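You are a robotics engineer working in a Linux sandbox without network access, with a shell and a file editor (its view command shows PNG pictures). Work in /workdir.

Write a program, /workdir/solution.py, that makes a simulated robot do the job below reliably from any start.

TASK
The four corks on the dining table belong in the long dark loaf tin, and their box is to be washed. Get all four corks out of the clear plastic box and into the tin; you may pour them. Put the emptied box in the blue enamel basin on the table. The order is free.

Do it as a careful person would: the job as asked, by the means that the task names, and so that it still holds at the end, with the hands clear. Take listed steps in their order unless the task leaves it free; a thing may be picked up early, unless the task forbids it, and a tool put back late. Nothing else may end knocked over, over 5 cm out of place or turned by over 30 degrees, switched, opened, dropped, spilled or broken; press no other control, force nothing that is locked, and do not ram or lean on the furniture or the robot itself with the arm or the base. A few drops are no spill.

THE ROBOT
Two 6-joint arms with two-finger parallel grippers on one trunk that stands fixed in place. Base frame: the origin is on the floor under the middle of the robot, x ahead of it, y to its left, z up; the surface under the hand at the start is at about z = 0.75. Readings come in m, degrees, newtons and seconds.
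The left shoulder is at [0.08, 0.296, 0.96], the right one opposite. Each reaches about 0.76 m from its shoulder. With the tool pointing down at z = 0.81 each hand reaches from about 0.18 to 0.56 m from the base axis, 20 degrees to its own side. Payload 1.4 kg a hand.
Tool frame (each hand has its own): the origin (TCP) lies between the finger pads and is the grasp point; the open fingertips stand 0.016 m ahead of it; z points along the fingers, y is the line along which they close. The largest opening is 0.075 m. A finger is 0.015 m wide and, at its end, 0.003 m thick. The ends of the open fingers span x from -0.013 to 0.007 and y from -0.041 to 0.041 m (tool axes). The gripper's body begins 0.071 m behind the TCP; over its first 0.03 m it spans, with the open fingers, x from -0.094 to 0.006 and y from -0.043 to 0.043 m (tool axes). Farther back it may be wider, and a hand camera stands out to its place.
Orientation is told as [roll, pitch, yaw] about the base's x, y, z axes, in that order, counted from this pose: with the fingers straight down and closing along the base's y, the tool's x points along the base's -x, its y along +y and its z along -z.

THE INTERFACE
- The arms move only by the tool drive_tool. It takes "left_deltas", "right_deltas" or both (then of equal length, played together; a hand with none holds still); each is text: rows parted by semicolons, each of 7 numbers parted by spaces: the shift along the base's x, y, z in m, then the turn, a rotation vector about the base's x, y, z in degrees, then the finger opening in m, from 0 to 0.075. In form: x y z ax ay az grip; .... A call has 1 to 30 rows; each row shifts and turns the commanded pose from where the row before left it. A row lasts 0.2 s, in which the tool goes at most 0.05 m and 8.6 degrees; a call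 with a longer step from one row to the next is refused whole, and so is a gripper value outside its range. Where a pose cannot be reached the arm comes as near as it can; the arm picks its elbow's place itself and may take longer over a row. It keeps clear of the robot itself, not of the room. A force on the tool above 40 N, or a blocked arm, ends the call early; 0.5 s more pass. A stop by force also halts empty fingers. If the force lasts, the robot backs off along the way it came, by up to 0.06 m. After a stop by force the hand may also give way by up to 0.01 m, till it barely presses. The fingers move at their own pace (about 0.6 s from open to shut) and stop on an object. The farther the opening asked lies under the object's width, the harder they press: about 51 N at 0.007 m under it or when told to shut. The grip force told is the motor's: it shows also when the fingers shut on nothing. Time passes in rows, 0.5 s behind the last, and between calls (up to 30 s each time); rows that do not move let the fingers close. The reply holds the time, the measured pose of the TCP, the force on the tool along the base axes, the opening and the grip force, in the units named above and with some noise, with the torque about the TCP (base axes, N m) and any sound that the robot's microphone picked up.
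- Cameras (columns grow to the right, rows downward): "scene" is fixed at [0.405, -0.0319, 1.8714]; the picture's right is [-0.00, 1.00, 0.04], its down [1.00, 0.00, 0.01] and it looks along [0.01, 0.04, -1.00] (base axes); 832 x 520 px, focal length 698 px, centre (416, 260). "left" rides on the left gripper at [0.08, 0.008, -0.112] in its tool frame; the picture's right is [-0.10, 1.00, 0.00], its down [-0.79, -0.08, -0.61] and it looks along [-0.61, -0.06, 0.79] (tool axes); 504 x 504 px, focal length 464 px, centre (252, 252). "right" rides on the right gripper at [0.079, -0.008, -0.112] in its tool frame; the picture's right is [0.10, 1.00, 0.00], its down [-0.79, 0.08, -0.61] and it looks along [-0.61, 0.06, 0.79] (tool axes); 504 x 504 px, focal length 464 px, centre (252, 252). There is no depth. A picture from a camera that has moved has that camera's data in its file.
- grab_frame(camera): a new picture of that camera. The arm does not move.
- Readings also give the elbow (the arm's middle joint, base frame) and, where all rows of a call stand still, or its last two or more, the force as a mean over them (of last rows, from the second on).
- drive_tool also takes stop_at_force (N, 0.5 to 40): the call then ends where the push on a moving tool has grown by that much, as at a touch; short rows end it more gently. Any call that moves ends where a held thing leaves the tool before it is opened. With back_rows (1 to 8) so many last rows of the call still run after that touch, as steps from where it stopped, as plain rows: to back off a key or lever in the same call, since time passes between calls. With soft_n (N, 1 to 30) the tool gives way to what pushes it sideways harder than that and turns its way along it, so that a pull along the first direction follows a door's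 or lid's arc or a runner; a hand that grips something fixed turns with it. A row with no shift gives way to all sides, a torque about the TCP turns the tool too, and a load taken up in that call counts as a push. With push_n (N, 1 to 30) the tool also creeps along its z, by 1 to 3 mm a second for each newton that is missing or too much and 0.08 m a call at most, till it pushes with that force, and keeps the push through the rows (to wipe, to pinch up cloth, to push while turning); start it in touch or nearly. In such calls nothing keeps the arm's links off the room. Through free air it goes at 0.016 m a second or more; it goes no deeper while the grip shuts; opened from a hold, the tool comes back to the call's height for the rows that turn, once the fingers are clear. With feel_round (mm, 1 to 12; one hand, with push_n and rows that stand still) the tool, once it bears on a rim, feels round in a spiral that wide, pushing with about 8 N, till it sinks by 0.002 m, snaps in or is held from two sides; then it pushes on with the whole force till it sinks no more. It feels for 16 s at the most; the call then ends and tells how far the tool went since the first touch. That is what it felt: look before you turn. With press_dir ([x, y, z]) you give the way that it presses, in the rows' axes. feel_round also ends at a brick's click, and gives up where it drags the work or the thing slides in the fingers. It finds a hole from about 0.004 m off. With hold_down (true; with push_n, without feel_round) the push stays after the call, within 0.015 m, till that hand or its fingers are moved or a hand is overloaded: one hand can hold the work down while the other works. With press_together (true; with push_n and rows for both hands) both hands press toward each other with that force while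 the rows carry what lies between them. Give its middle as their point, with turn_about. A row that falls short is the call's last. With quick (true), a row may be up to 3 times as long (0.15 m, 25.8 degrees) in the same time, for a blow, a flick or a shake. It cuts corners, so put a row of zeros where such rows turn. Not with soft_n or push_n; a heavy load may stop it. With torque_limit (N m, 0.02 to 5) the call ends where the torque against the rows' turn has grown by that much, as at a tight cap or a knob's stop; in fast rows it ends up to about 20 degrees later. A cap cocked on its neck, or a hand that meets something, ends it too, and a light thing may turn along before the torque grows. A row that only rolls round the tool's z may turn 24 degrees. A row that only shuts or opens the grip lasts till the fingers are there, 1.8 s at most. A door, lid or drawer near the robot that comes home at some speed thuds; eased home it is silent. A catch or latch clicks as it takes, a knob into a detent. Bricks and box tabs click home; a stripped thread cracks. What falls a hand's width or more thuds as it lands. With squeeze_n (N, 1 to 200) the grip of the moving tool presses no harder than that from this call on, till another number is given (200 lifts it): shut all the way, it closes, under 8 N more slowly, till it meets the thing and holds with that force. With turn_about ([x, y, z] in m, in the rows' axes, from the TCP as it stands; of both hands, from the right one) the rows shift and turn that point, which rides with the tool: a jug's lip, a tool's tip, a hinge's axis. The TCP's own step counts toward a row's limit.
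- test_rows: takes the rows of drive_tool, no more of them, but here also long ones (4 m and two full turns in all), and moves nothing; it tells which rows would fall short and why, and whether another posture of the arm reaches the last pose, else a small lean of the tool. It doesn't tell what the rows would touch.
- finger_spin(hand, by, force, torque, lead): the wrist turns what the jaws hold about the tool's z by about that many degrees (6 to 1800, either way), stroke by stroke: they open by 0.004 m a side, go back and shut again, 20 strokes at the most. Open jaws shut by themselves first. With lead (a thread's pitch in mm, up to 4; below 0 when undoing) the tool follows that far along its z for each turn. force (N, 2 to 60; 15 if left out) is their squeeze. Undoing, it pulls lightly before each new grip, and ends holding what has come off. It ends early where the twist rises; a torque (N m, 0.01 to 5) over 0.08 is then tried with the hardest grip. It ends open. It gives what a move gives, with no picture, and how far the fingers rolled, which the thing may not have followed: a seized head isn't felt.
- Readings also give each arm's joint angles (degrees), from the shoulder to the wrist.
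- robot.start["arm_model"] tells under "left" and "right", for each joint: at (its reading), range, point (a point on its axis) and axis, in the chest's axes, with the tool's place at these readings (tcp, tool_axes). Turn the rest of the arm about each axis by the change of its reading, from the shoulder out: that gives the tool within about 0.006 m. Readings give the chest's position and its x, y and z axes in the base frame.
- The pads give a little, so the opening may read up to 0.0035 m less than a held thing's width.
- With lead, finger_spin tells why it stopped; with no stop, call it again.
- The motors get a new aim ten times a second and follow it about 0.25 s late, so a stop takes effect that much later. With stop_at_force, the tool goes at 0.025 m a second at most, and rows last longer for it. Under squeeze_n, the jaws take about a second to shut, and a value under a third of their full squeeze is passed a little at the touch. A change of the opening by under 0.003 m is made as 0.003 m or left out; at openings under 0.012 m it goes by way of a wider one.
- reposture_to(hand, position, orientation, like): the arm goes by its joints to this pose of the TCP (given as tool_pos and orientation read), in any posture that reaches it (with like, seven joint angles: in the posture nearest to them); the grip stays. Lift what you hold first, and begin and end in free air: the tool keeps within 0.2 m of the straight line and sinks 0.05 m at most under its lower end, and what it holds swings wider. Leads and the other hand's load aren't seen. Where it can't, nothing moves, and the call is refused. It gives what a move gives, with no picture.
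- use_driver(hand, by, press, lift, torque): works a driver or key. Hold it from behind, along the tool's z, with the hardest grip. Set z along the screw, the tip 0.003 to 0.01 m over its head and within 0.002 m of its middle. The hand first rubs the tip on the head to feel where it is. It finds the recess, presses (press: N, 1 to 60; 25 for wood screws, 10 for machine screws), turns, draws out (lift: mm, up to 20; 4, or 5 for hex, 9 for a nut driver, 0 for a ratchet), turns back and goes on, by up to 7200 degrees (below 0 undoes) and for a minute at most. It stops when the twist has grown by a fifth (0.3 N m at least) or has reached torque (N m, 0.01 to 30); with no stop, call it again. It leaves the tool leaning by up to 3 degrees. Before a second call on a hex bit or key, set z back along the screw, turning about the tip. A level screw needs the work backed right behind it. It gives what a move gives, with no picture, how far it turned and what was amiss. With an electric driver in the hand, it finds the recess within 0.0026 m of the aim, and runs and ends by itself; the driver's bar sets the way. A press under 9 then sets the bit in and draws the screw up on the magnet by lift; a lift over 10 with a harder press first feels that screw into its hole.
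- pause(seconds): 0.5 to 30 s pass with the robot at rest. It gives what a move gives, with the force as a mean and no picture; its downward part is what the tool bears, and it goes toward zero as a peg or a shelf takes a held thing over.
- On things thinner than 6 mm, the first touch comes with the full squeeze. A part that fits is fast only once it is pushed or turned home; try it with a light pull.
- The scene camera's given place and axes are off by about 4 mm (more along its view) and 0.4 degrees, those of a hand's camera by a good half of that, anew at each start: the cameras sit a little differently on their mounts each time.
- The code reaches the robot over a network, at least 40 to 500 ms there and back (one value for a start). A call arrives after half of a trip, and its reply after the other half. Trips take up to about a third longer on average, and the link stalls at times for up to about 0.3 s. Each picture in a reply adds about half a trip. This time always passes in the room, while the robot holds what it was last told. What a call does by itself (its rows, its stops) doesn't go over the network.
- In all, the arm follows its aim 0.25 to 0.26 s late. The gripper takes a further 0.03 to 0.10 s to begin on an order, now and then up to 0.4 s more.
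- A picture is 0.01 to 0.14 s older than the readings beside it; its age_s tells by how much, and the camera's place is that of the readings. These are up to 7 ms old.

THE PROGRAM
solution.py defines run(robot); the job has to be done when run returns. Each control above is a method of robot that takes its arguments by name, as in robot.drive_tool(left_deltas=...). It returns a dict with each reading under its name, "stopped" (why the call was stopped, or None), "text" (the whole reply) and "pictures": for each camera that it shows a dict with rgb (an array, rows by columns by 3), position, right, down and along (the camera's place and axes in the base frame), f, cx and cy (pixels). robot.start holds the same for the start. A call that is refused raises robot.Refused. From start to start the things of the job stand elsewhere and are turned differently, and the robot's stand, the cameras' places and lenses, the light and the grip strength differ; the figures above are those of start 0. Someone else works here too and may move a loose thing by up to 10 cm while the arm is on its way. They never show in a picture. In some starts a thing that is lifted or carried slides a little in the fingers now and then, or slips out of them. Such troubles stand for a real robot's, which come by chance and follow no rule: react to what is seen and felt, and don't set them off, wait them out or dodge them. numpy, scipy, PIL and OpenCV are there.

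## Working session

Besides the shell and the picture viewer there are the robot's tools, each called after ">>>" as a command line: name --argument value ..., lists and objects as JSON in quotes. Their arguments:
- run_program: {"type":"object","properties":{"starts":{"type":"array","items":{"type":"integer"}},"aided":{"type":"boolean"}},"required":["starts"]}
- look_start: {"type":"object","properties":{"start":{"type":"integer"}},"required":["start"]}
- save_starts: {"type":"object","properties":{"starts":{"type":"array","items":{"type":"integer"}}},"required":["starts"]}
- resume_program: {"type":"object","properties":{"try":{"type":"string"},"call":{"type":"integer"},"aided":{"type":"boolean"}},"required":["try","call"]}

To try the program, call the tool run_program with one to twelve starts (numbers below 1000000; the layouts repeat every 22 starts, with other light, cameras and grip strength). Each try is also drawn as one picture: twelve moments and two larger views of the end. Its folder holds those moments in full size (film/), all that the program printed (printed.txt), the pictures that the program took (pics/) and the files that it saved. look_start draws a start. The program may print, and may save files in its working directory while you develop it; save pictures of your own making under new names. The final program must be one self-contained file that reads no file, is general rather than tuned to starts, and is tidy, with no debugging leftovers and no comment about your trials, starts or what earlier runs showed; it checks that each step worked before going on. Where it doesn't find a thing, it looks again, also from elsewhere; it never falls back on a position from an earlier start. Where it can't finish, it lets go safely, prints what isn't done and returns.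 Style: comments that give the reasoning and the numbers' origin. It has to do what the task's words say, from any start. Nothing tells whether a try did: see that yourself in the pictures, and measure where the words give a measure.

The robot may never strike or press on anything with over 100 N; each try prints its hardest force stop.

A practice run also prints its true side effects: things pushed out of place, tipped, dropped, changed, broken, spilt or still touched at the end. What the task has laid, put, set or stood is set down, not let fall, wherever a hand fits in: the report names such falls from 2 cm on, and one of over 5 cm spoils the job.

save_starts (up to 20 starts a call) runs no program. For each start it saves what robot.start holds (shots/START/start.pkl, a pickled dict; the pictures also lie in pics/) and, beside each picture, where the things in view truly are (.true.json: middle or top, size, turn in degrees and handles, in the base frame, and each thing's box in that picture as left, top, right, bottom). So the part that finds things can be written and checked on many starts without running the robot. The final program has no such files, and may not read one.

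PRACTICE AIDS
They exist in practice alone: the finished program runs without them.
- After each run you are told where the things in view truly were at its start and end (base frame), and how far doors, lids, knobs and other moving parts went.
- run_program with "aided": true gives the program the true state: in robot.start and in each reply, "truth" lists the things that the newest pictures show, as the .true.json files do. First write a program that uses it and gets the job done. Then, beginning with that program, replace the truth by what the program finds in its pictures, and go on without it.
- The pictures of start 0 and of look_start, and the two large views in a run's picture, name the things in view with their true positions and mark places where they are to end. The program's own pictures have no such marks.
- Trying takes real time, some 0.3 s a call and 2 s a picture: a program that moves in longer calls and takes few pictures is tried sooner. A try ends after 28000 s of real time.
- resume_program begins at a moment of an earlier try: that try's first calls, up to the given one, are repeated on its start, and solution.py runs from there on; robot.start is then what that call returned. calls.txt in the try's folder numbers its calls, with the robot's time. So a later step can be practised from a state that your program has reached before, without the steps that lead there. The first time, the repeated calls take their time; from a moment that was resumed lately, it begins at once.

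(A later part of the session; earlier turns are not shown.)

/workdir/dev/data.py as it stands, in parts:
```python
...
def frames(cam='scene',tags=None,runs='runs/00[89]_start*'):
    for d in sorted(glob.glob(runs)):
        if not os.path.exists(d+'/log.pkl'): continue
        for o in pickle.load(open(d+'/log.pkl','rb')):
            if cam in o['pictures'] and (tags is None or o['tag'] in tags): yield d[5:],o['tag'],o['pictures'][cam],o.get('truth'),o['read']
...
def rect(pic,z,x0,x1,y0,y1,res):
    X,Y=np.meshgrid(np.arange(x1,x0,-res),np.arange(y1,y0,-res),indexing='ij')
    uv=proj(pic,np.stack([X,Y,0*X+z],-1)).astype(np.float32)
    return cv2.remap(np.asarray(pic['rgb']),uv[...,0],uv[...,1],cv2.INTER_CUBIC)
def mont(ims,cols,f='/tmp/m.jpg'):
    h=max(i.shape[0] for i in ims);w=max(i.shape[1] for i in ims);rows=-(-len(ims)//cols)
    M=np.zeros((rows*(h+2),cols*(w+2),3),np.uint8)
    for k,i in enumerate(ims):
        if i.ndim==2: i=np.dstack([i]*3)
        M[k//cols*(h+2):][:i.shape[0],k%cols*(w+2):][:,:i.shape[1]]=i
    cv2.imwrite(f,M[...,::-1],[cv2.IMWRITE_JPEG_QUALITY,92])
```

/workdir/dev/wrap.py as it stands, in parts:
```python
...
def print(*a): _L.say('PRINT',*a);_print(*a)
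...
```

```bash
cd /workdir && cat src/d_arm.py src/e_job.py
```

```text
# ---------------------------------------------------------------------------- arms

TOOL_DOWN = np.diag([-1.0, 1.0, -1.0])      # the tool's axes at orientation [0, 0, 0]
WIDE = 0.075
# Corners of the hand in tool axes, from the gripper's data and its pictures. A finger is a
# wedge (y: its thickness); the camera stands out on the side that is low when the hand leans.
FINGER = np.array([[0.007, 0.003, 0.016], [-0.004, 0.003, 0.016], [0.009, 0.012, -0.029],
                   [-0.053, 0.016, -0.039], [0.012, 0.024, -0.056], [-0.094, 0.024, -0.056]])
PALM = grid([-0.094, 0.012], [-0.06, 0.06], [-0.06, -0.1])
CAMERA = grid([0.063, 0.097], [-0.03, 0.03], [-0.1, -0.14])
BALL = np.r_[grid([-1, 1], [-1, 1], [-1, 1]) / np.sqrt(3), np.eye(3), -np.eye(3)]
TRUNK = 0.14                    # the wrist stays ahead of this x, clear of the robot's own body
ENOUGH = 3                      # the least room (see Arm.room) that a planned pose must have

Posture = namedtuple("Posture", "joints shoulder elbow cuff wrist motor")


def leaning(yaw, lean):
    """Tool axes with the fingers leaning forward from straight down, towards the heading yaw."""
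    return turn(yaw) @ turn(lean, [0, -1, 0]) @ TOOL_DOWN


def fingers(opening):
    return [(FINGER + [0, opening / 2, 0]) * [1, sign, 1] for sign in (1, -1)]


def strain(room):
    """The cost of a pose: about 0 with room to spare, 1 with none, and huge with too little."""
    return np.exp(-np.maximum(room, -20) / 5) + 100 * (room < ENOUGH)


class Arm:
    """One arm: which poses it can take, and driving it through them."""

    def __init__(self, robot, side):
        self.robot, self.side = robot, side
        self.read(robot.start)
        self.aim, self.grip = self.pose, WIDE
        self.outward = 1 if side == "left" else -1
        # Beside the trunk, where the arm hides nothing of the table from the scene camera.
        self.rest = Pose(np.array([0.22, 0.49 * self.outward, 1.02]),
                         leaning(45 * self.outward, 10))

        # The model lists a third joint that this arm lacks. The other six are a turn about the
        # vertical, three pitch joints in one upright plane, a sideways swing and a roll.
        model, chest = robot.start["arm_model"][side], np.array(robot.start["chest position"])
        joints, self.limits, points, axes = (np.delete(model[key], 2, 0)
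                                             for key in ("at", "range", "point", "axis"))
        points, tool = points + chest, Pose(model["tcp"] + chest, np.transpose(model["tool_axes"]))
        wrist = points[4] + axes[4] * dot(points[5] - points[4], axes[4])
        self.pivot = points[0] * FLAT + points[1] * UP
        self.lengths = norm(np.diff([self.pivot, *points[1:4], wrist], axis=0))
        self.wrist_offset = (wrist - tool.at) @ tool.axes
        plain = self.posture(tool).joints
        out, left, _ = turn(plain[0]).T
        self.signs = np.sign(dot(axes, np.array([UP, left, left, left, out, -tool.axes[:, 2]])))
        self.zeros = joints - self.signs * plain

    # ---- kinematics

    def posture(self, pose):
        """Inverse kinematics with the elbow up, in plain geometric angles."""
        offset, upper, fore, link = self.lengths
        wrist = pose.at + pose.axes @ self.wrist_offset
        out = (wrist - self.pivot) * FLAT
        out /= norm(out)[..., None]
        left, ahead = np.cross(UP, out), pose.axes[..., 2]

        def dipping(angle):
            return np.cos(angle)[..., None] * out - np.sin(angle)[..., None] * UP

        pitch = np.pi / 2 - np.arctan2(dot(ahead, out), -ahead[..., 2])
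        swing_axis = np.cross(left, dipping(pitch))
        shoulder, cuff = self.pivot + offset * out, wrist - link * dipping(pitch)
        span = cuff - shoulder
        bend = np.arccos(np.clip((dot(span, span) - upper ** 2 - fore ** 2) / (2 * upper * fore),
                                 -1, 1))
        dip = (np.arctan2(-span[..., 2], dot(span, out))
               - np.arctan2(fore * np.sin(bend), upper + fore * np.cos(bend)))
        joints = [np.arctan2(out[..., 1], out[..., 0]), dip, bend, pitch - dip - bend,
                  np.arcsin(np.clip(dot(ahead, left), -1, 1)),
                  np.arctan2(dot(pose.axes[..., 1], swing_axis),
                             dot(pose.axes[..., 0], swing_axis))]
        return Posture(np.degrees(np.stack(joints, -1)), shoulder,
                       shoulder + upper * dipping(dip), cuff, wrist, wrist + 0.07 * swing_axis)

    def room(self, pose, vessels=(), floor=TABLE, opening=0.0):
        """Degrees left to the nearest joint stop. Each 2 mm between the hand and the floor level,
        the trunk or one of the vessels counts as a degree too, and the least of all is given."""
        posture = self.posture(pose)
        joints = self.signs * posture.joints + self.zeros
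        margin = np.minimum(joints - self.limits[:, 0], self.limits[:, 1] - joints)
        # The last 15 degrees before a straight elbow give next to no reach.
        margin[..., 2] = np.minimum(margin[..., 2], posture.joints[..., 2] - 15)
        housings = np.stack([posture.cuff, posture.wrist, posture.motor], -2) - 0.04 * UP
        hand = carried(pose, np.concatenate([*fingers(opening), PALM, CAMERA]))
        points = np.concatenate([hand, housings], -2)
        gap = np.minimum(points[..., 2].min(-1) - floor, housings[..., 0].min(-1) - TRUNK)
        for place in vessels:
            gap = np.minimum(gap, np.hypot(np.maximum(outside_by(place, points), 0),
                                           np.maximum(points[..., 2] - RIM, 0)).min(-1))
        return np.minimum(margin.min(-1), gap / 0.002)

    def route(self, start, end):
        """Poses from start to end along an arc about the shoulder. A straight line would often
        leave the arm's reach; on the arc a level box also stays level."""
        def polar(pose):
            wrist = pose.at + pose.axes @ self.wrist_offset - self.pivot
            heading = np.degrees(np.arctan2(wrist[..., 1], wrist[..., 0]))
            return heading, (turn(-heading) @ wrist[..., None])[..., 0], turn(-heading) @ pose.axes

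        (heading0, wrist0, axes0), (heading1, wrist1, axes1) = polar(start), polar(end)
        shares = np.linspace(0, 1, 11)[1:]
        swing = turn(heading0 + np.multiply.outer(shares, heading1 - heading0))
        wrist = wrist0 + np.multiply.outer(shares, wrist1 - wrist0)
        axes = swing @ rotation(np.multiply.outer(shares, rotation_between(axes0, axes1))) @ axes0
        return Pose(self.pivot + (swing @ wrist[..., None])[..., 0] - axes @ self.wrist_offset, axes)

    def bodies(self, pose, opening, own_camera=False):
        """Convex bodies that hold the arm, padded by the centimetre that the readings are off."""
        if own_camera:          # the hand's camera sees only the fingers, and moves with them
            return [carried(pose, (finger[:, None] + 0.004 * BALL).reshape(-1, 3))
                    for finger in fingers(opening)]
        bodies = [carried(pose, (corners[:, None] + 0.014 * BALL).reshape(-1, 3))
                  for corners in (*fingers(opening), PALM, CAMERA)]
        _, shoulder, elbow, cuff, wrist, motor = self.posture(pose)
        palm = carried(pose, PALM).mean(0)
        links = (shoulder, elbow), (elbow, cuff), (cuff, wrist), (wrist, motor), (wrist, palm)
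        return bodies + [np.r_[a + 0.055 * BALL, b + 0.055 * BALL] for a, b in links]

    # ---- motion

    def read(self, reply):
        angles = Rotation.from_euler("xyz", reply[self.side + "_orientation"], degrees=True)
        self.pose = Pose(np.array(reply[self.side + "_tool_pos"]), angles.as_matrix() @ TOOL_DOWN)
        self.opening = reply[self.side + "_grip_width"]

    def drive(self, poses=None, grip=None, pace=1.0, rest=1, **options):
        """Drive through the poses (pace 1: 0.15 m or 40 degrees a second), then rest some rows."""
        poses = self.aim if poses is None else poses
        self.grip = self.grip if grip is None else grip
        rows, last = [], self.aim
        for pose in map(Pose, poses.at.reshape(-1, 3), poses.axes.reshape(-1, 3, 3)):
            shift, twist = pose.at - last.at, rotation_between(last.axes, pose.axes)
            count = max(1, int(np.ceil(max(norm(shift) / 0.03, norm(twist) / 8) / pace)))
            rows += [[*shift / count, *twist / count, self.grip]] * count
            last = pose
        rows += [[0] * 6 + [self.grip]] * rest
        for first in range(0, len(rows), 30):       # a call takes 30 rows at most
            text = "; ".join(" ".join(f"{value:.5f}" for value in row)
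                             for row in rows[first:first + 30])
            reply = self.robot.drive_tool(**{self.side + "_deltas": text}, **options)
            self.read(reply)
            if reply["stopped"] or "out of reach" in reply["text"]:
                self.aim = self.pose        # the robot's own aim falls back to where it stands
                raise Setback(f"the {self.side} arm stopped: {reply['stopped'] or 'out of reach'}")
        self.aim = last

    def travel(self, pose, grip=None):
        self.drive(self.route(self.aim, pose), grip)

    def rise(self, height):
        """Go straight up until the tool is at least this high."""
        if self.aim.at[2] < height:
            self.drive(shifted(self.aim, (height - self.aim.at[2]) * UP), pace=0.7)

    def settle(self, at):
        """Bring the reading to a point and return what is still missing. The soft joints stop up
        to a centimetre short of their aim, so the aim is moved by what the reading lacks. Two
        such moves press with some 15 N at most on whatever is in the way."""
        self.drive(shifted(self.aim, at - self.pose.at), pace=0.5)
        if norm(at - self.pose.at) > 0.003:
            self.drive(shifted(self.aim, np.clip(at - self.pose.at, -0.008, 0.008)), pace=0.25)
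        return at - self.pose.at


# ---------------------------------------------------------------------------- holding the box

# The pinched wall runs along the box's x, with the box on the hand's left (side 1) or right (-1).
Grip = namedtuple("Grip", "arm yaw side lean")
# Camera and readings together can be off by 22 mm; this opening still straddles the wall then.
STRADDLE = 0.06
# The box is carried with its foot 4 cm over the rims; lag and sag take half of that.
LIFT = 0.11
HOVER = 0.075                   # the fingers and the hand's camera are clear of all rims here
# Corks start to slide out at 107 to 120 degrees, never before the wall is level. With the hand
# leaning by 60 degrees the wrist reaches the last tip with some 10 degrees to spare.
TIPS = np.linspace(0, 128, 17)
LAST_SAFE_TIP = 10
SPOUT = 25
FLIGHT = 0.035
POUR_LEANS = (60,)
CARRY_LEANS = (30, 40, 50)
BETWEEN_ARMS = np.array([0.44, 0.04, RIM])      # well within the reach of both


def pinch_point(grip):
    """The tool in the box's axes: 13 mm under the rim, so that the inner finger stays above the
    corks, and 10 mm past the wall's middle, so that the hand's camera clears the wall behind."""
    return np.array([0.01, -grip.side * (BOX.half[1] - 0.001), -0.013])


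def hand_for(grip, box):
    return Pose(box.at + box.axes @ pinch_point(grip), box.axes @ leaning(0, grip.lean))


def box_held(grip):
    """Where the box is by the arm's readings."""
    axes = grip.arm.pose.axes @ leaning(0, grip.lean).T
    return Pose(grip.arm.pose.at - axes @ pinch_point(grip), axes)


def plan_pour(grip, start, tin):
    """The cost and the poses, one for each of TIPS, of a pour over the corner across from the hand.

    The corner bunches the corks to a stream under 8 cm wide, which fits the tin from any side.
    So the box's heading is free, and it is changed evenly during the pour as suits the wrist."""
    spout = turn(grip.side * SPOUT)[:, 0]
    lip = (BOX.half[0] - BOX.corner) * np.sign(spout) + BOX.corner * spout
    headings = turn(np.arange(0, 360, 3))
    axes = headings @ turn(TIPS, np.cross(UP, spout))[:, None]
    # Corks fly on by about 2 cm. The lip sinks to 2 cm over the rim as the foot swings up.
    heights = 0.02 + (LIFT - 0.025) * np.maximum(np.cos(np.radians(TIPS)), 0)
    lips = tin.at - FLIGHT * headings @ spout + heights[:, None, None] * UP
    poses = hand_for(grip, Pose(lips - axes @ lip, axes))
    # Nothing on a laid table near the tin is much higher than the tin itself.
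    strains = strain(grip.arm.room(poses, floor=RIM + 0.012))
    strains[0] = strain(grip.arm.room(grip.arm.route(start, part(poses, 0)))).max(0)
    choices = grid(np.arange(len(headings)), np.arange(-30, 31))    # first heading, its change
    columns = np.rint(choices[:, :1] + choices[:, 1:] * TIPS / TIPS[-1]).astype(int) % len(headings)
    rows = np.arange(len(TIPS))
    costs = strains[rows, columns].sum(-1) + 0.0003 * choices[:, 1] ** 2
    return costs.min(), part(poses, (rows, columns[costs.argmin()]))


def plan_putting(grip, start, spots, vessels):
    """For each spot (of the rim's middle), the cost and the pose of putting the box down there."""
    arm = grip.arm
    yaws = grip.yaw + np.arange(-90, 91, 10)
    axes = np.broadcast_to(turn(yaws)[:, None], (len(yaws), len(spots), 3, 3))
    down = hand_for(grip, Pose(spots, axes))
    over = Pose(down.at * FLAT + start.at * UP, down.axes)
    costs = (strain(arm.room(down, vessels, opening=0.03))
             + strain(arm.room(arm.route(start, over))).max(0)
             + 0.00002 * (yaws[:, None] - grip.yaw) ** 2)
    return costs.min(0), part(down, (costs.argmin(0), np.arange(len(spots))))


# ---------------------------------------------------------------------------- the job

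class Job:
    def __init__(self, robot):
        self.robot = robot
        self.arms = [Arm(robot, "right"), Arm(robot, "left")]
        self.held = None                # the Grip, while a hand holds the box
        self.places = {}                # by shape
        self.overview = None
        self.box_in_basin = False
        self.corks_in_box = self.corks_in_tin = None
        self.strays = []

    # ---- looking

    def look(self, camera="scene", hide_box=False):
        bodies = [body for arm in self.arms if camera in ("scene", arm.side)
                  for body in arm.bodies(arm.pose, arm.opening, camera == arm.side)]
        if hide_box and self.held:
            bodies.append(box_hull(box_held(self.held), 0.015))
        return View(self.robot.grab_frame(camera=camera)["pictures"][camera], bodies)

    def views(self):
        """The scene camera's view, and after that, as far as needed, views from each hand."""
        yield self.overview
        for arm in self.arms:
            for lean, height in ((20, 1.12), (8, 1.04)):
                for heading in arm.outward * np.array([20, -15, -50]):
                    at = arm.pivot * FLAT + turn(heading) @ [0.26, 0, height]
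                    arm.travel(Pose(at, leaning(heading, lean)), WIDE)
                    yield self.look(arm.side)
            self.park(arm)

    def survey(self):
        """With the arms out of the way, find the vessels and count the corks."""
        for arm in self.arms:
            self.park(arm)
        self.overview, self.places = self.look(), {}
        for view in self.views():
            for shape in (BASIN, TIN, BOX):
                if shape not in self.places:
                    self.locate(shape, view)
            if len(self.places) == 3:
                break
        else:
            missing = [shape.name for shape in (BASIN, TIN, BOX) if shape not in self.places]
            raise Stuck("cannot find the " + " or the ".join(missing))
        for arm in self.arms:
            self.park(arm)

    def locate(self, shape, view):
        place = view.find(shape)
        if shape is BOX and BASIN in self.places:
            place = max(place, view.find(BOX, self.places[BASIN]), key=lambda found: found.fit)
        if place.fit < GOOD_FIT:
            return
        # The fit is kept to compare later scene pictures with, so a hand's picture gives none.
        self.places[shape] = place if view is self.overview else place._replace(fit=0.0)
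        if shape is BOX:
            self.corks_in_box = view.corks_in(place)
            self.box_in_basin = place.at[2] > RIM + BASIN_SEAT / 2
        elif shape is TIN:
            self.corks_in_tin = view.corks_in(place)

    def has_moved(self, shape):
        """Look whether someone has moved a vessel since it was last seen; if so, note where to."""
        view, old = self.look(hide_box=True), self.places[shape]
        new = view.find(shape)
        turned = abs(wrap(new.yaw - old.yaw, shape.symmetry))
        # A half hidden outline fits to about 5 mm and 4 degrees.
        if new.fit >= GOOD_FIT and (norm(new.at - old.at) > 0.01 or turned > 8):
            self.places[shape] = new
            return True
        _, _, fit, seen = view.refine(shape, Pose(old.at, turn(old.yaw)), 0.003)
        if fit < 0.6 * old.fit * seen:
            raise Setback(f"the {shape.name} is no longer where it was")
        return False

    def slippage(self, grip):
        """How far the held box is seen from where the readings put it. The same camera has placed
        tin and basin, so its own error drops out along with the arm's and any slide in the grip."""
        shift, _, fit, _ = self.look().refine(BOX, box_held(grip), 0.024, plain=False)
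        return shift if fit > 0.5 else np.zeros(3)

    # ---- handling the box

    def park(self, arm):
        if norm(arm.aim.at - arm.rest.at) > 0.001:
            arm.rise(RIM + LIFT)
            arm.travel(arm.rest)

    def choose_grip(self, leans, onward):
        """The best arm and wall for taking the box and going on as onward(grip, start) costs."""
        box, others = self.places[BOX], (self.places[TIN], self.places[BASIN])
        rim = carried(Pose(box.at, turn(box.yaw)), outline(BOX, 0.02)[0])
        options = []
        for arm in self.arms:
            for quarter, side, lean in grid(range(4), (1, -1), leans):
                grip = Grip(arm, box.yaw + 90 * quarter, side, lean)
                down = hand_for(grip, Pose(box.at, turn(grip.yaw)))
                up = shifted(down, LIFT * UP)
                start = arm.aim if arm.aim.at[2] > up.at[2] else up
                room = min(arm.room(down, others, TABLE - 0.01, STRADDLE),
                           arm.room(arm.route(start, up)).min())
                if room >= ENOUGH:
                    # The hand should leave the box in sight, in case someone moves it.
                    cover = self.overview.cover(arm.bodies(shifted(down, HOVER * UP), STRADDLE))
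                    hidden = np.nan_to_num(self.overview.sample(cover.astype(np.float32), rim[None]))
                    options.append((3 * strain(room) + 4 * hidden.mean() ** 2 + onward(grip, up),
                                    grip))
        cost, grip = min(options, key=lambda option: option[0], default=(np.inf, None))
        return grip if cost < 100 else None

    def take_box(self, leans, onward):
        """Pinch a wall and lift the box. Returns the grip, or None if there is none that serves."""
        for _ in range(5):
            grip = self.choose_grip(leans, onward)
            if grip is None:
                return None
            arm = grip.arm
            for other in self.arms:
                if other is not arm:
                    self.park(other)
            down = hand_for(grip, Pose(self.places[BOX].at, turn(grip.yaw)))
            arm.travel(shifted(down, LIFT * UP), STRADDLE)
            arm.drive(shifted(down, HOVER * UP))
            if not self.has_moved(BOX):
                missing = arm.settle(down.at)
                if not self.has_moved(BOX):
                    break
            arm.rise(down.at[2] + LIFT + 0.005)
        else:
            raise Setback("the box keeps moving")
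        if norm(missing) > 0.008:
            raise Setback("a finger has landed on something")
        # In two stages, so that the first finger to touch slides the box gently to the middle.
        arm.drive(grip=0.03, rest=1)
        arm.drive(grip=0.012, rest=1)
        arm.drive(grip=0.0, rest=2, squeeze_n=200)
        self.held = grip
        self.check_hold()
        arm.drive(shifted(down, LIFT * UP), pace=0.7)
        self.check_hold()
        return grip

    def holds_box(self):
        # The wall reads 2 to 3 mm, fingers shut on nothing 0.
        return self.held is not None and 0.001 < self.held.arm.opening < 0.006

    def check_hold(self):
        if not self.holds_box():
            raise Setback("the box is not in the fingers")

    def put_down(self, down):
        """Lower the box until it stands, and only then let go."""
        arm = self.held.arm
        arm.settle(down.at - 0.002 * UP)
        arm.drive(grip=0.03, rest=3)
        self.held = None
        arm.rise(RIM + LIFT)

    def plan_standing(self, grip, start):
        """The cost and pose of standing the box on bare table, as near between the arms as can be.
        Within 10 cm of its old place, bare ground can only be table, as the edge would show."""
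        box, others = self.places[BOX], (self.places[TIN], self.places[BASIN])
        steps = np.arange(-3, 4) * 0.025
        spots = box.at * FLAT + grid(steps, steps, [RIM])
        own = [box_hull(Pose(box.at, turn(box.yaw)), 0.012)]
        free = (self.overview.bare_round(spots, own) > 0.095) | (norm((spots - box.at) * FLAT) == 0)
        spots = spots[free]
        costs, poses = plan_putting(grip, start, spots, others)
        gaps = np.min([outside_by(other, spots) for other in others], 0) - BOX.half[0]
        costs += 5 * norm(spots - BETWEEN_ARMS) + 3 * np.exp(-gaps / 0.025) + 100 * (gaps < 0.005)
        return costs.min(), part(poses, costs.argmin())

    def stand_box(self):
        grip = self.held
        for _ in range(3):
            _, down = self.plan_standing(grip, grip.arm.aim)
            grip.arm.travel(shifted(down, LIFT * UP))
            self.check_hold()
            if not self.has_moved(TIN) and not self.has_moved(BASIN):
                break
        self.put_down(down)

    def bring_box_nearer(self):
        if self.take_box(CARRY_LEANS, lambda *start: self.plan_standing(*start)[0]) is None:
            raise Stuck("neither hand can reach the box")
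        self.stand_box()

    # ---- the steps

    def pour(self):
        grip = self.take_box(POUR_LEANS, lambda *start: plan_pour(*start, self.places[TIN])[0])
        if grip is None:
            return self.bring_box_nearer()
        for _ in range(4):
            cost, path = plan_pour(grip, grip.arm.aim, self.places[TIN])
            if cost >= 100:
                raise Setback("the tin is out of reach with this grip")
            grip.arm.travel(part(path, 0))
            self.check_hold()
            if not self.has_moved(TIN) and self.tip(grip, path):
                break
        self.stand_box()

    def tip(self, grip, path):
        """Tip the box along the path and back. False if the tin was moved before any cork left."""
        arm = grip.arm
        try:
            arm.drive(part(path, slice(1, LAST_SAFE_TIP + 1)), rest=2)
            self.check_hold()
            if self.has_moved(TIN):
                return False
            error = arm.pose.at - arm.aim.at + self.slippage(grip)
            # Slowly, so that the corks leave as soon as they slide, and at little speed.
            arm.drive(shifted(part(path, slice(LAST_SAFE_TIP, None)), -error * FLAT),
                      pace=0.2, rest=6)
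            return True
        finally:
            reached = norm(rotation_between(arm.aim.axes, path.axes)).argmin()
            arm.drive(part(path, slice(reached, None, -1)))

    def plan_seating(self, grip, start):
        seat = self.places[BASIN].at + BASIN_SEAT * UP
        costs, poses = plan_putting(grip, start, seat[None], [self.places[TIN]])
        return costs[0], part(poses, 0)

    def box_to_basin(self):
        grip = self.take_box(CARRY_LEANS, lambda *start: self.plan_seating(*start)[0])
        if grip is None:
            return self.bring_box_nearer()
        arm = grip.arm
        for _ in range(4):
            cost, down = self.plan_seating(grip, arm.aim)
            if cost >= 100:
                raise Setback("the basin is out of reach with this grip")
            arm.travel(shifted(down, (LIFT - BASIN_SEAT) * UP))
            self.check_hold()
            if not self.has_moved(BASIN):
                return self.put_down(shifted(down, -self.slippage(grip)))
        raise Setback("the basin keeps moving")

    def let_go(self):
        """After a setback: stand the box down if it is held, and free the hands."""
        if self.holds_box():
            self.stand_box()
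        self.held = None
        for arm in self.arms:
            if arm.grip < 0.03:
                arm.drive(grip=0.03, rest=3)
            self.park(arm)

    def next_step(self):
        if self.corks_in_box:
            return self.pour
        if not self.box_in_basin:
            return self.box_to_basin
        return None


def run(robot):
    job = Job(robot)
    for _ in range(8):
        try:
            job.survey()
            step = job.next_step()
            if step is None:
                print("Done", job.corks_in_tin)
                return
            step()
        except Setback as setback:
            print(setback)
            job.let_go()
        except Stuck as stuck:
            print(stuck)
            return
```

```bash
cd /workdir && cat dev/wrap.py dev/data.py; ls runs dev
```

```text
# ======== development wrapper
import pickle as _pk, traceback as _tb
_run=run
class _Log:
    def __init__(s,r): s.r=r;s.start=r.start;s.Refused=r.Refused;s.LOG=[];s.TR=[];s.last=r.start;s.f=open('log.txt','w')
    def tag(s):
        n=[f.name for f in _tb.extract_stack() if f.name not in('tag','call','run','_run','<module>','drive','look','<lambda>')]
        n=n[len(n)-n[::-1].index('devrun'):] if 'devrun' in n else n[-3:]
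        return '/'.join(n)
    def say(s,*a): s.f.write(' '.join(str(x) for x in a)+'\n');s.f.flush()
    def __getattr__(s,name):
        def call(**k):
            o=getattr(s.r,name)(**k);tag=s.tag();o['tag']=tag
            tr=' '.join('%s(%.0f,%.0f,%.0f|%d,%d)'%(t['name'].split()[-1][:2],*(np.array(t['centre'])*1000),t.get('yaw',0),t.get('tilt',0)) for t in o.get('truth',[]) if t['name'] in('cork','food box','loaf tin','enamel basin'))
            if name=='grab_frame':
                o['read']=s.last;s.LOG.append(o);s.say('      pic',len(s.LOG)-1,k['camera'],tag)
            else:
                s.last=o;side='left' if 'left_deltas' in k else 'right';s.TR.append((tag,side,None,None,o))
                ex=[l for l in o['text'].split('\n') if not l.startswith(('left_','right_','chest','time','left j','right j'))]
                s.say('%5.1f'%o['time'],side[0],tag,(np.array(o[side+'_tool_pos'])*1000).round().astype(int),'F',o[side+'_contact_force'],'w',o[side+'_grip_width'],o['stopped'] or '',ex or '','\n        T',tr)
            return o
        return call
def _spy(cls,name):
    f=getattr(cls,name)
    def call(*a,**k):
        r=f(*a,**k)
        def fmt(x):
            if isinstance(x,Place): return '%s(%.0f,%.0f,%.0f|%.0f fit %.2f)'%(x.shape.name,*(x.at*1000),x.yaw,x.fit)
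            if isinstance(x,Grip): return 'grip(%s yaw %.0f side %d lean %d)'%(x.arm.side,wrap(x.yaw),x.side,x.lean)
            if isinstance(x,np.ndarray): return str((x*1000).round().astype(int))
            if isinstance(x,(tuple,list)): return ' '.join(fmt(y) for y in x)
            return '%.2f'%x if isinstance(x,(float,np.floating)) else str(x)
        _L.say('      =',name,fmt(r));return r
    setattr(cls,name,call)
for _c,_n in((View,'find'),(View,'corks_in'),(View,'strays'),(Job,'slippage'),(Job,'choose_grip'),(Arm,'settle')): _spy(_c,_n)
_print=print
def print(*a): _L.say('PRINT',*a);_print(*a)
def devrun(r): _run(r)
def run(robot):
    global _L
    _L=_Log(robot)
    try: devrun(_L)
    finally: _pk.dump(_L.LOG,open('log.pkl','wb'));_pk.dump(_L.TR,open('tr.pkl','wb'))
import pickle,glob,numpy as np,cv2,os
def frames(cam='scene',tags=None,runs='runs/00[89]_start*'):
    for d in sorted(glob.glob(runs)):
        if not os.path.exists(d+'/log.pkl'): continue
        for o in pickle.load(open(d+'/log.pkl','rb')):
            if cam in o['pictures'] and (tags is None or o['tag'] in tags): yield d[5:],o['tag'],o['pictures'][cam],o.get('truth'),o['read']
def proj(pic,P):
    d=np.asarray(P,float)-pic['position'];z=d@pic['along']
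    return np.stack([pic['cx']+pic['f']*(d@pic['right'])/z,pic['cy']+pic['f']*(d@pic['down'])/z],-1)
def rect(pic,z,x0,x1,y0,y1,res):
    X,Y=np.meshgrid(np.arange(x1,x0,-res),np.arange(y1,y0,-res),indexing='ij')
    uv=proj(pic,np.stack([X,Y,0*X+z],-1)).astype(np.float32)
    return cv2.remap(np.asarray(pic['rgb']),uv[...,0],uv[...,1],cv2.INTER_CUBIC)
def mont(ims,cols,f='/tmp/m.jpg'):
    h=max(i.shape[0] for i in ims);w=max(i.shape[1] for i in ims);rows=-(-len(ims)//cols)
    M=np.zeros((rows*(h+2),cols*(w+2),3),np.uint8)
    for k,i in enumerate(ims):
        if i.ndim==2: i=np.dstack([i]*3)
        M[k//cols*(h+2):][:i.shape[0],k%cols*(w+2):][:,:i.shape[1]]=i
    cv2.imwrite(f,M[...,::-1],[cv2.IMWRITE_JPEG_QUALITY,92])
dev:
an.py
an2.py
base.py
data.py
fin.py
flight.py
mont.py
pour.py
proto.py
quiet.py
scan.py
scan2.py
t.py
t2.py
t3.py
t4.py
t5.py
t6.py
t7.py
t8.py
v1.py
v2.py
v3.py
v4.py
v5.py
v6.py
vis0.py
wrap.py

runs:
003_start0
004_start0
005_start8
006_start2
007_start8
008_start0
008_start1
008_start10
008_start11
008_start12
008_start2
008_start3
008_start4
008_start5
008_start6
008_start7
008_start9
009_start101
009_start102
009_start103
009_start104
009_start105
009_start106
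009_start107
009_start108
009_start109
009_start118
009_start1200
009_start1301
010_start102
010_start106
010_start107
010_start109
010_start11
010_start12
011_start108
```

View /workdir/start0/pics/000_scene.png

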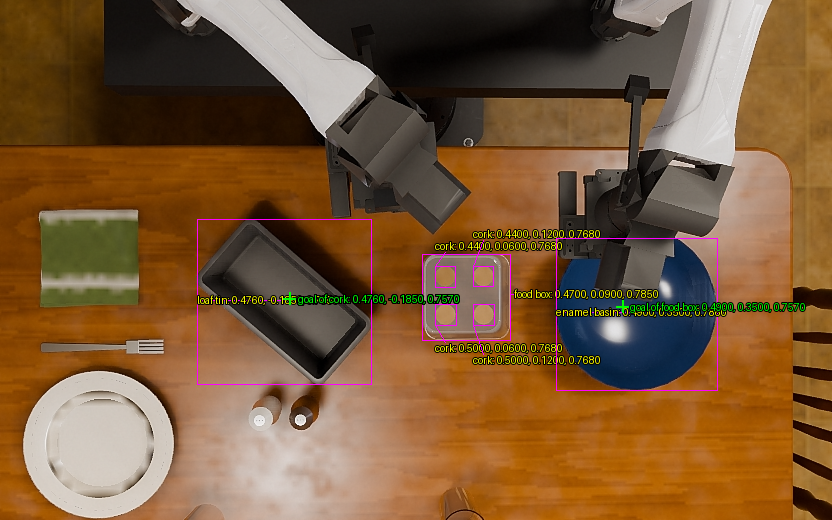

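```bash
cd /workdir && cat dev/flight.py; cat runs/010_start102/log.txt | cut -c1-220 | grep -v '^        T' | head -90; ls runs/010_start102
```

```text
class _End(BaseException): pass
def _tip(self,grip,path):
    arm=grip.arm;arm.drive(part(path,slice(1,12)),rest=2);S=[]
    try:
        for i in range(11,16):
            for f in(.25,.5,.75,1):
                a,b=part(path,i),part(path,i+1)
                arm.drive(Pose(a.at+f*(b.at-a.at),rotation(f*rotation_between(a.axes,b.axes))@a.axes),rest=0)
                prev=None;box=box_held(grip).axes
                for k in range(40):
                    o=_L.last if k==0 else _L.r.test_rows(right_deltas='0 0 0 0 0 0 0')
                    cs=np.array([t['centre'] for t in o.get('truth',[]) if t['name']=='cork']);bc=[t['centre'] for t in o.get('truth',[]) if t['name']=='food box']
                    S.append((TIPS[i]+8*f,k,o.get('time'),cs,bc,box,grip.side,SPOUT))
                    if not len(cs) or (prev is not None and prev.shape==cs.shape and abs(prev-cs).max()<0.0005): break
                    prev=cs
            if len(cs) and cs[:,2].max()<0.81: break
    finally: _pk.dump(S,open('fl.pkl','wb'))
    raise _End
Job.tip=_tip
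def devrun(r):
    try: _run(r)
    except _End: pass
  4.9 r survey/park/travel [ 219 -488 1019] F [2.5, -0.1, 0.8] w 0.0749   
  9.9 l survey/park/travel [ 220  488 1019] F [3.2, 1.9, 2.9] w 0.0749   
      pic 0 scene survey
      = find basin(539,298,820|0 fit 0.99)
      = find tin(422,-288,820|166 fit 1.00)
      = corks_in 0
      = find box(517,37,820|-0 fit 1.00)
      = find box(565,316,844|3 fit 0.32)
      = corks_in 2
      = choose_grip grip(right yaw -0 side 1 lean 60)
 18.2 r pour/take_box/travel [522 -29 921] F [-4.1, -3.3, 0.4] w 0.0601   
 19.7 r pour/take_box [526 -25 892] F [2.5, 2.0, 1.1] w 0.0601   
      pic 1 scene pour/take_box/has_moved
      = find box(517,37,820|-2 fit 0.92)
 22.8 r pour/take_box/settle [526 -26 804] F [-0.5, 0.8, 1.6] w 0.0601   
 24.0 r pour/take_box/settle [527 -28 804] F [1.0, 2.5, 0.7] w 0.0601   
      = settle [0 1 3]
      pic 2 scene pour/take_box/has_moved
      = find box(516,38,820|-2 fit 0.91)
 26.3 r pour/take_box [527 -28 804] F [0.7, 1.2, 1.0] w 0.0299   
 27.8 r pour/take_box [527 -28 804] F [-0.3, 0.0, 0.8] w 0.012   
 29.4 r pour/take_box [527 -28 804] F [-0.2, -0.3, 1.0] w 0.0021   
 31.7 r pour/take_box [522 -32 901] F [0.1, 0.0, -3.6] w 0.0021   
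 36.7 r pour/travel [ 465 -433  911] F [-2.2, 4.7, -0.3] w 0.0021   
      pic 3 scene pour/has_moved
      = find tin(423,-288,820|167 fit 0.94)
 41.8 r pour/tip [ 473 -341  974] F [0.2, 0.1, 0.7] w 0.0021   
      pic 4 scene pour/tip/has_moved
      = find tin(424,-286,820|166 fit 0.86)
      pic 5 scene pour/tip/slippage
      = slippage [1 7 0]
 50.6 r pour/tip [ 475 -263  951] F [2.1, 2.5, -1.1] w 0.0021  ['heard: thud, thud'] 
 53.5 r pour/tip [ 476 -252  946] F [-0.5, -1.7, 1.1] w 0.0021   
 58.9 r pour/tip [ 466 -433  915] F [-0.8, 1.4, 1.3] w 0.0021   
 64.0 r pour/stand_box/travel [524 -52 917] F [-3.6, -3.0, -0.4] w 0.0021   
      pic 6 scene pour/stand_box/has_moved
      = find tin(422,-287,820|166 fit 1.00)
      pic 7 scene pour/stand_box/has_moved
      = find basin(539,298,820|0 fit 0.99)
 68.5 r pour/stand_box/put_down/settle [526 -53 808] F [-0.6, 1.0, 1.2] w 0.0021   
 69.8 r pour/stand_box/put_down/settle [525 -53 804] F [-1.1, -0.5, 1.8] w 0.0021   
      = settle [1 1 1]
 71.6 r pour/stand_box/put_down [526 -53 804] F [-1.0, 0.3, 1.2] w 0.0302   
 74.0 r pour/stand_box/put_down/rise [528 -53 920] F [0.5, 0.8, -2.7] w 0.0302   
 80.3 r survey/park/travel [ 218 -491 1016] F [0.9, -1.8, 0.5] w 0.0302   
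      pic 8 scene survey
      = find basin(539,298,820|0 fit 0.99)
      = find tin(422,-288,820|166 fit 1.00)
      = corks_in 2
      = find box(516,5,820|-2 fit 1.00)
      = find box(565,316,844|3 fit 0.32)
      = corks_in 0
      = choose_grip grip(left yaw -2 side 1 lean 50)
 89.0 l box_to_basin/take_box/travel [525 -57 923] F [-4.9, 6.0, -1.5] w 0.0601   
 90.4 l box_to_basin/take_box [526 -59 889] F [1.0, -0.4, 1.0] w 0.0601   
      pic 9 scene box_to_basin/take_box/has_moved
      = find box(517,5,820|-1 fit 0.91)
 93.5 l box_to_basin/take_box/settle [524 -61 808] F [-0.4, -0.1, 1.8] w 0.0601   
      = settle [ 0  2 -1]
      pic 10 scene box_to_basin/take_box/has_moved
      = find box(518,6,820|-1 fit 0.90)
 95.8 l box_to_basin/take_box [524 -60 807] F [-1.9, 2.1, 1.4] w 0.0299   
 97.2 l box_to_basin/take_box [524 -61 808] F [0.7, 0.2, 1.0] w 0.012   
 98.9 l box_to_basin/take_box [524 -61 807] F [1.1, -1.6, 2.0] w 0.0021   
101.1 l box_to_basin/take_box [523 -59 902] F [-1.8, 1.1, -3.5] w 0.0021   
105.2 l box_to_basin/travel [547 231 909] F [5.1, -1.4, -0.4] w 0.0021   
      pic 11 scene box_to_basin/has_moved
      = find basin(539,299,820|0 fit 0.64)
      pic 12 scene box_to_basin/slippage
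      = slippage [ 0 -1  0]
108.6 l box_to_basin/put_down/settle [547 236 840] F [0.2, -0.9, 1.4] w 0.0021   
110.1 l box_to_basin/put_down/settle [546 236 832] F [-2.2, 0.0, 2.1] w 0.0021   
      = settle [ 0 -1 -3]
112.0 l box_to_basin/put_down [546 236 832] F [-2.2, -0.4, 2.0] w 0.0302   
114.0 l box_to_basin/put_down/rise [547 236 920] F [-0.1, 0.4, -2.1] w 0.0302   
119.0 l survey/park/travel [ 220  489 1017] F [-1.4, -2.1, -3.3] w 0.0302   
      pic 13 scene survey
      = find basin(539,298,820|0 fit 0.99)
      = find tin(422,-287,820|166 fit 1.00)
      = corks_in 2
      = find box(404,485,820|2 fit 0.38)
      = find box(538,299,844|86 fit 0.93)
      = corks_in 0
PRINT Done 2
calls.txt
film
film.png
log.pkl
log.txt
pics
printed.txt
solution.py
tr.pkl
```

```bash
cd /workdir && cat > dev/c1.py <<'E'
import sys;sys.path.insert(0,'dev')
from data import *
ims=[]
for n,tag,pic,tr,rd in frames('scene',('end',)):
    t=[x for x in tr if x['name']=='loaf tin'][0];c=t['centre']
    im=rect(pic,0.77,c[0]-.135,c[0]+.135,c[1]-.135,c[1]+.135,0.0012)
    ims.append(im)
mont(ims,6)
print(len(ims), tr[0].keys(), [x['name'] for x in tr])
E
python3 dev/c1.py
```

```text
24 dict_keys(['name', 'centre', 'size', 'yaw', 'tilt', 'foot_top_z']) ['cork', 'loaf tin', 'cork', 'cork', 'cork', 'food box', 'enamel basin', 'napkin', 'fork']
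```

View /tmp/m.jpg

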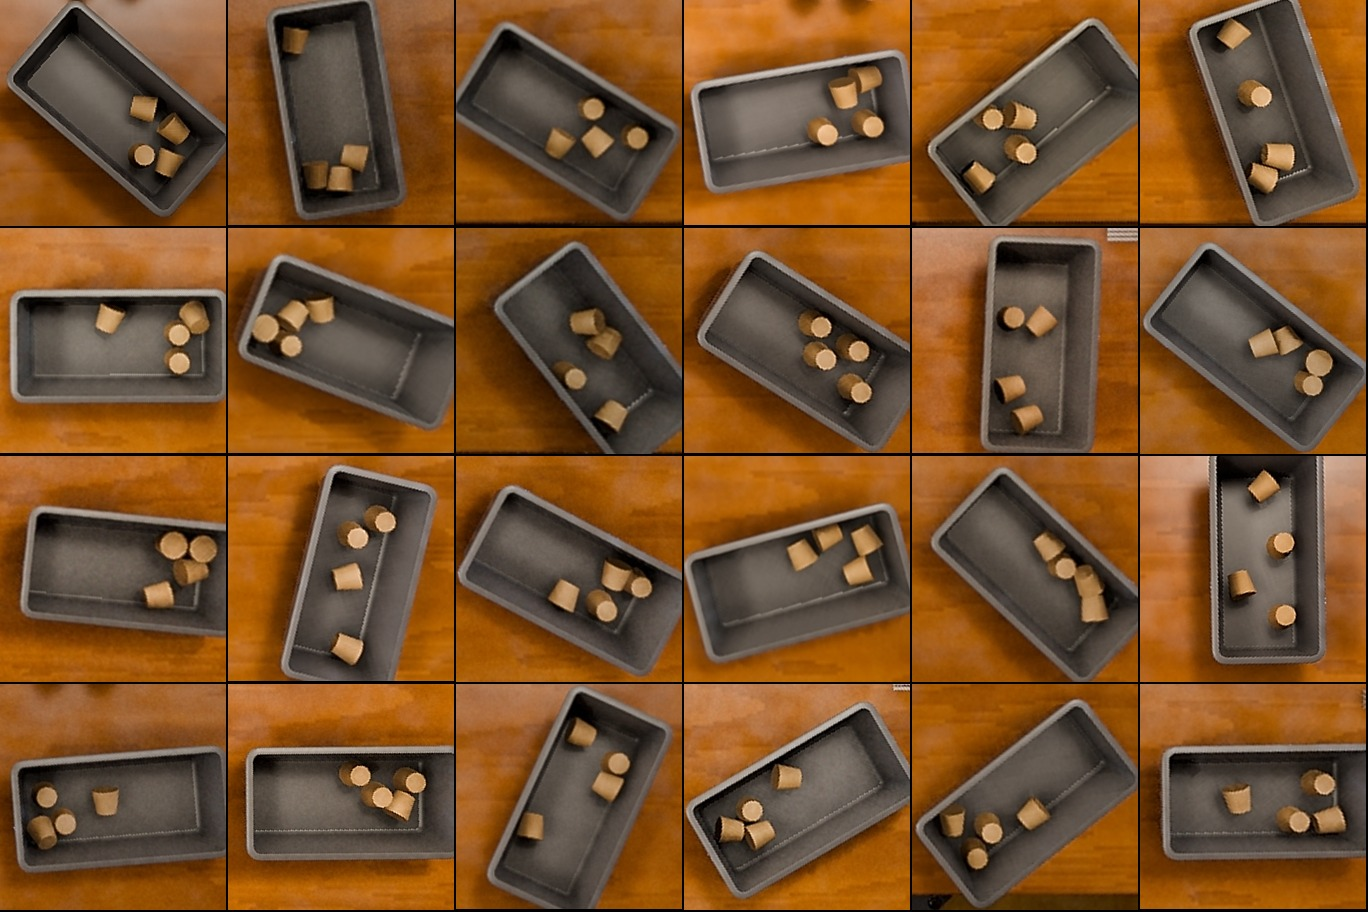

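```bash
cd /workdir && cat > dev/c2.py <<'E'
import sys;sys.path.insert(0,'dev')
from data import *
ims=[]
for tg in('survey','empty','end'):
  k=0
  for n,tag,pic,tr,rd in frames('scene',(tg,)):
    k+=1
    if k%3: continue
    t=[x for x in tr if x['name']=='food box'][0];c=t['centre']
    ims.append(rect(pic,c[2],c[0]-.09,c[0]+.09,c[1]-.09,c[1]+.09,0.0011))
mont(ims,8,'/tmp/a.jpg')
L=[f for f in frames('scene',('survey',),'runs/010_start106')]
a=cv2.imread('/tmp/a.jpg');b=rect(L[1][2],0.765,0.25,0.7,-0.65,0.66,0.001)[...,::-1]
W=max(a.shape[1],b.shape[1]);M=np.zeros((a.shape[0]+b.shape[0],W,3),np.uint8);M[:a.shape[0],:a.shape[1]]=a;M[a.shape[0]:,:b.shape[1]]=b;cv2.imwrite('/tmp/m.jpg',M)
E
python3 dev/c2.py
```

```text
(no output)
```

View /tmp/m.jpg

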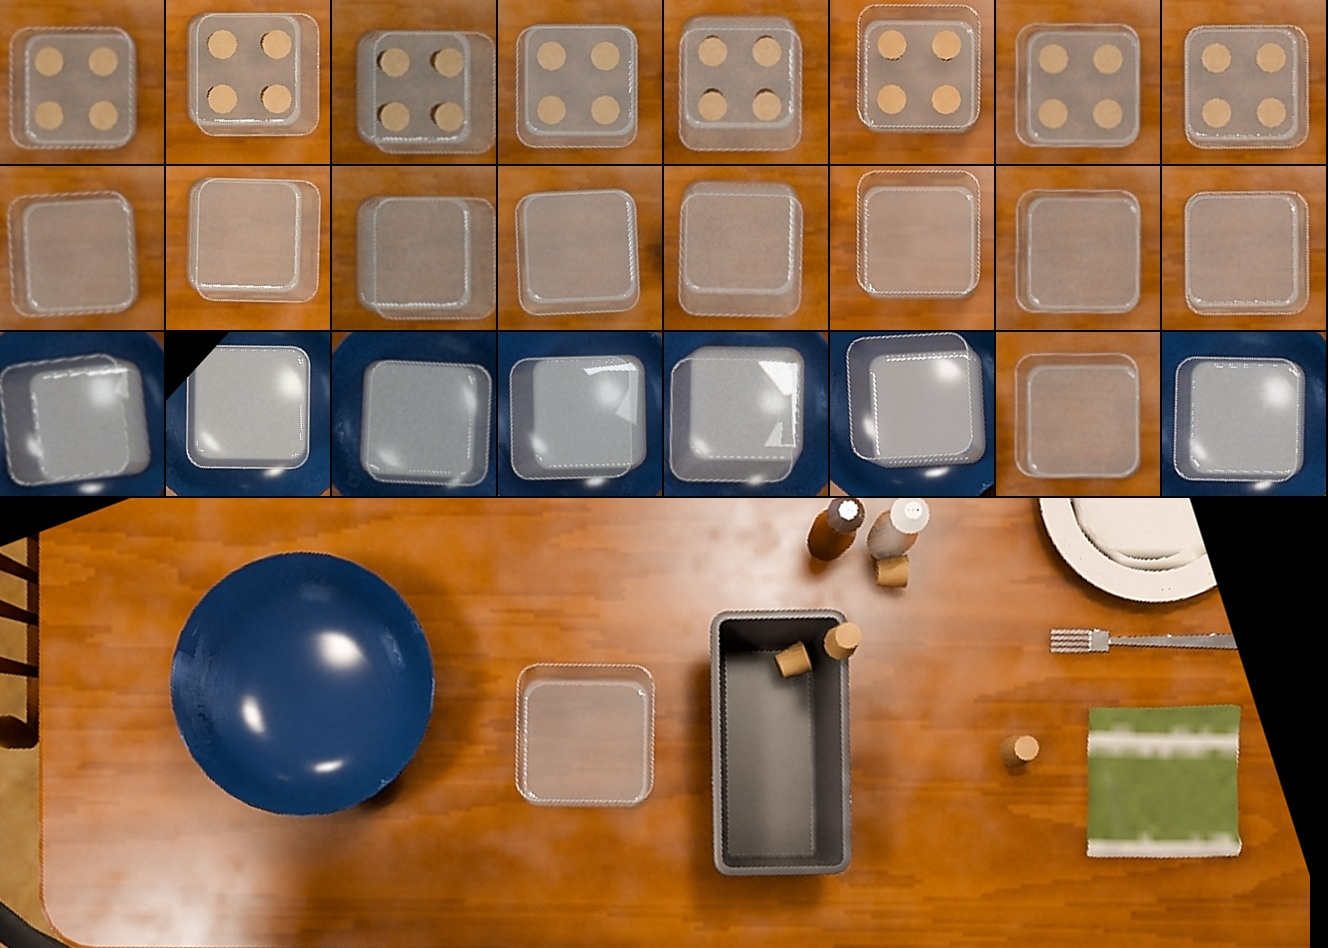

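```bash
cd /workdir && cat > dev/c3.py <<'E'
import sys;sys.path.insert(0,'dev')
from data import *
def yel(rgb):
    rgb=np.array(rgb,np.float32);r,g,b=rgb.transpose(2,0,1);w=(r>2*b)&(r>1.3*g)&(r>60);rgb*=165/np.median(r[w])
    rgb=cv2.GaussianBlur(rgb,(0,0),1.0);r,g,b=rgb.transpose(2,0,1)
    a=np.median(((g-b)/(r-b+1e-3))[w])
    return g-(a*r+(1-a)*b),a,rgb
ims=[]
L=[f for f in frames('scene',('survey',),'runs/010_start106')]
F=[L[1]]+[f for f in frames('scene',('survey','end'),'runs/008_start[3-5]')][::2]+[f for f in frames('scene',('end',),'runs/009_start10[13]')]
for n,tag,pic,tr,rd in F:
    y,a,rgb=yel(pic['rgb']);p=dict(pic);p['rgb']=np.clip(128+y*5,0,255).astype(np.uint8)
    ims.append(rect(p,0.765,0.2,0.75,-0.65,0.55,0.0018));print(n,a)
mont(ims,2)
E
python3 dev/c3.py
```

```text
010_start106 0.49751484
008_start3 0.51635337
008_start4 0.5169093
008_start5 0.52974254
009_start101 0.50366634
009_start103 0.51923543
```

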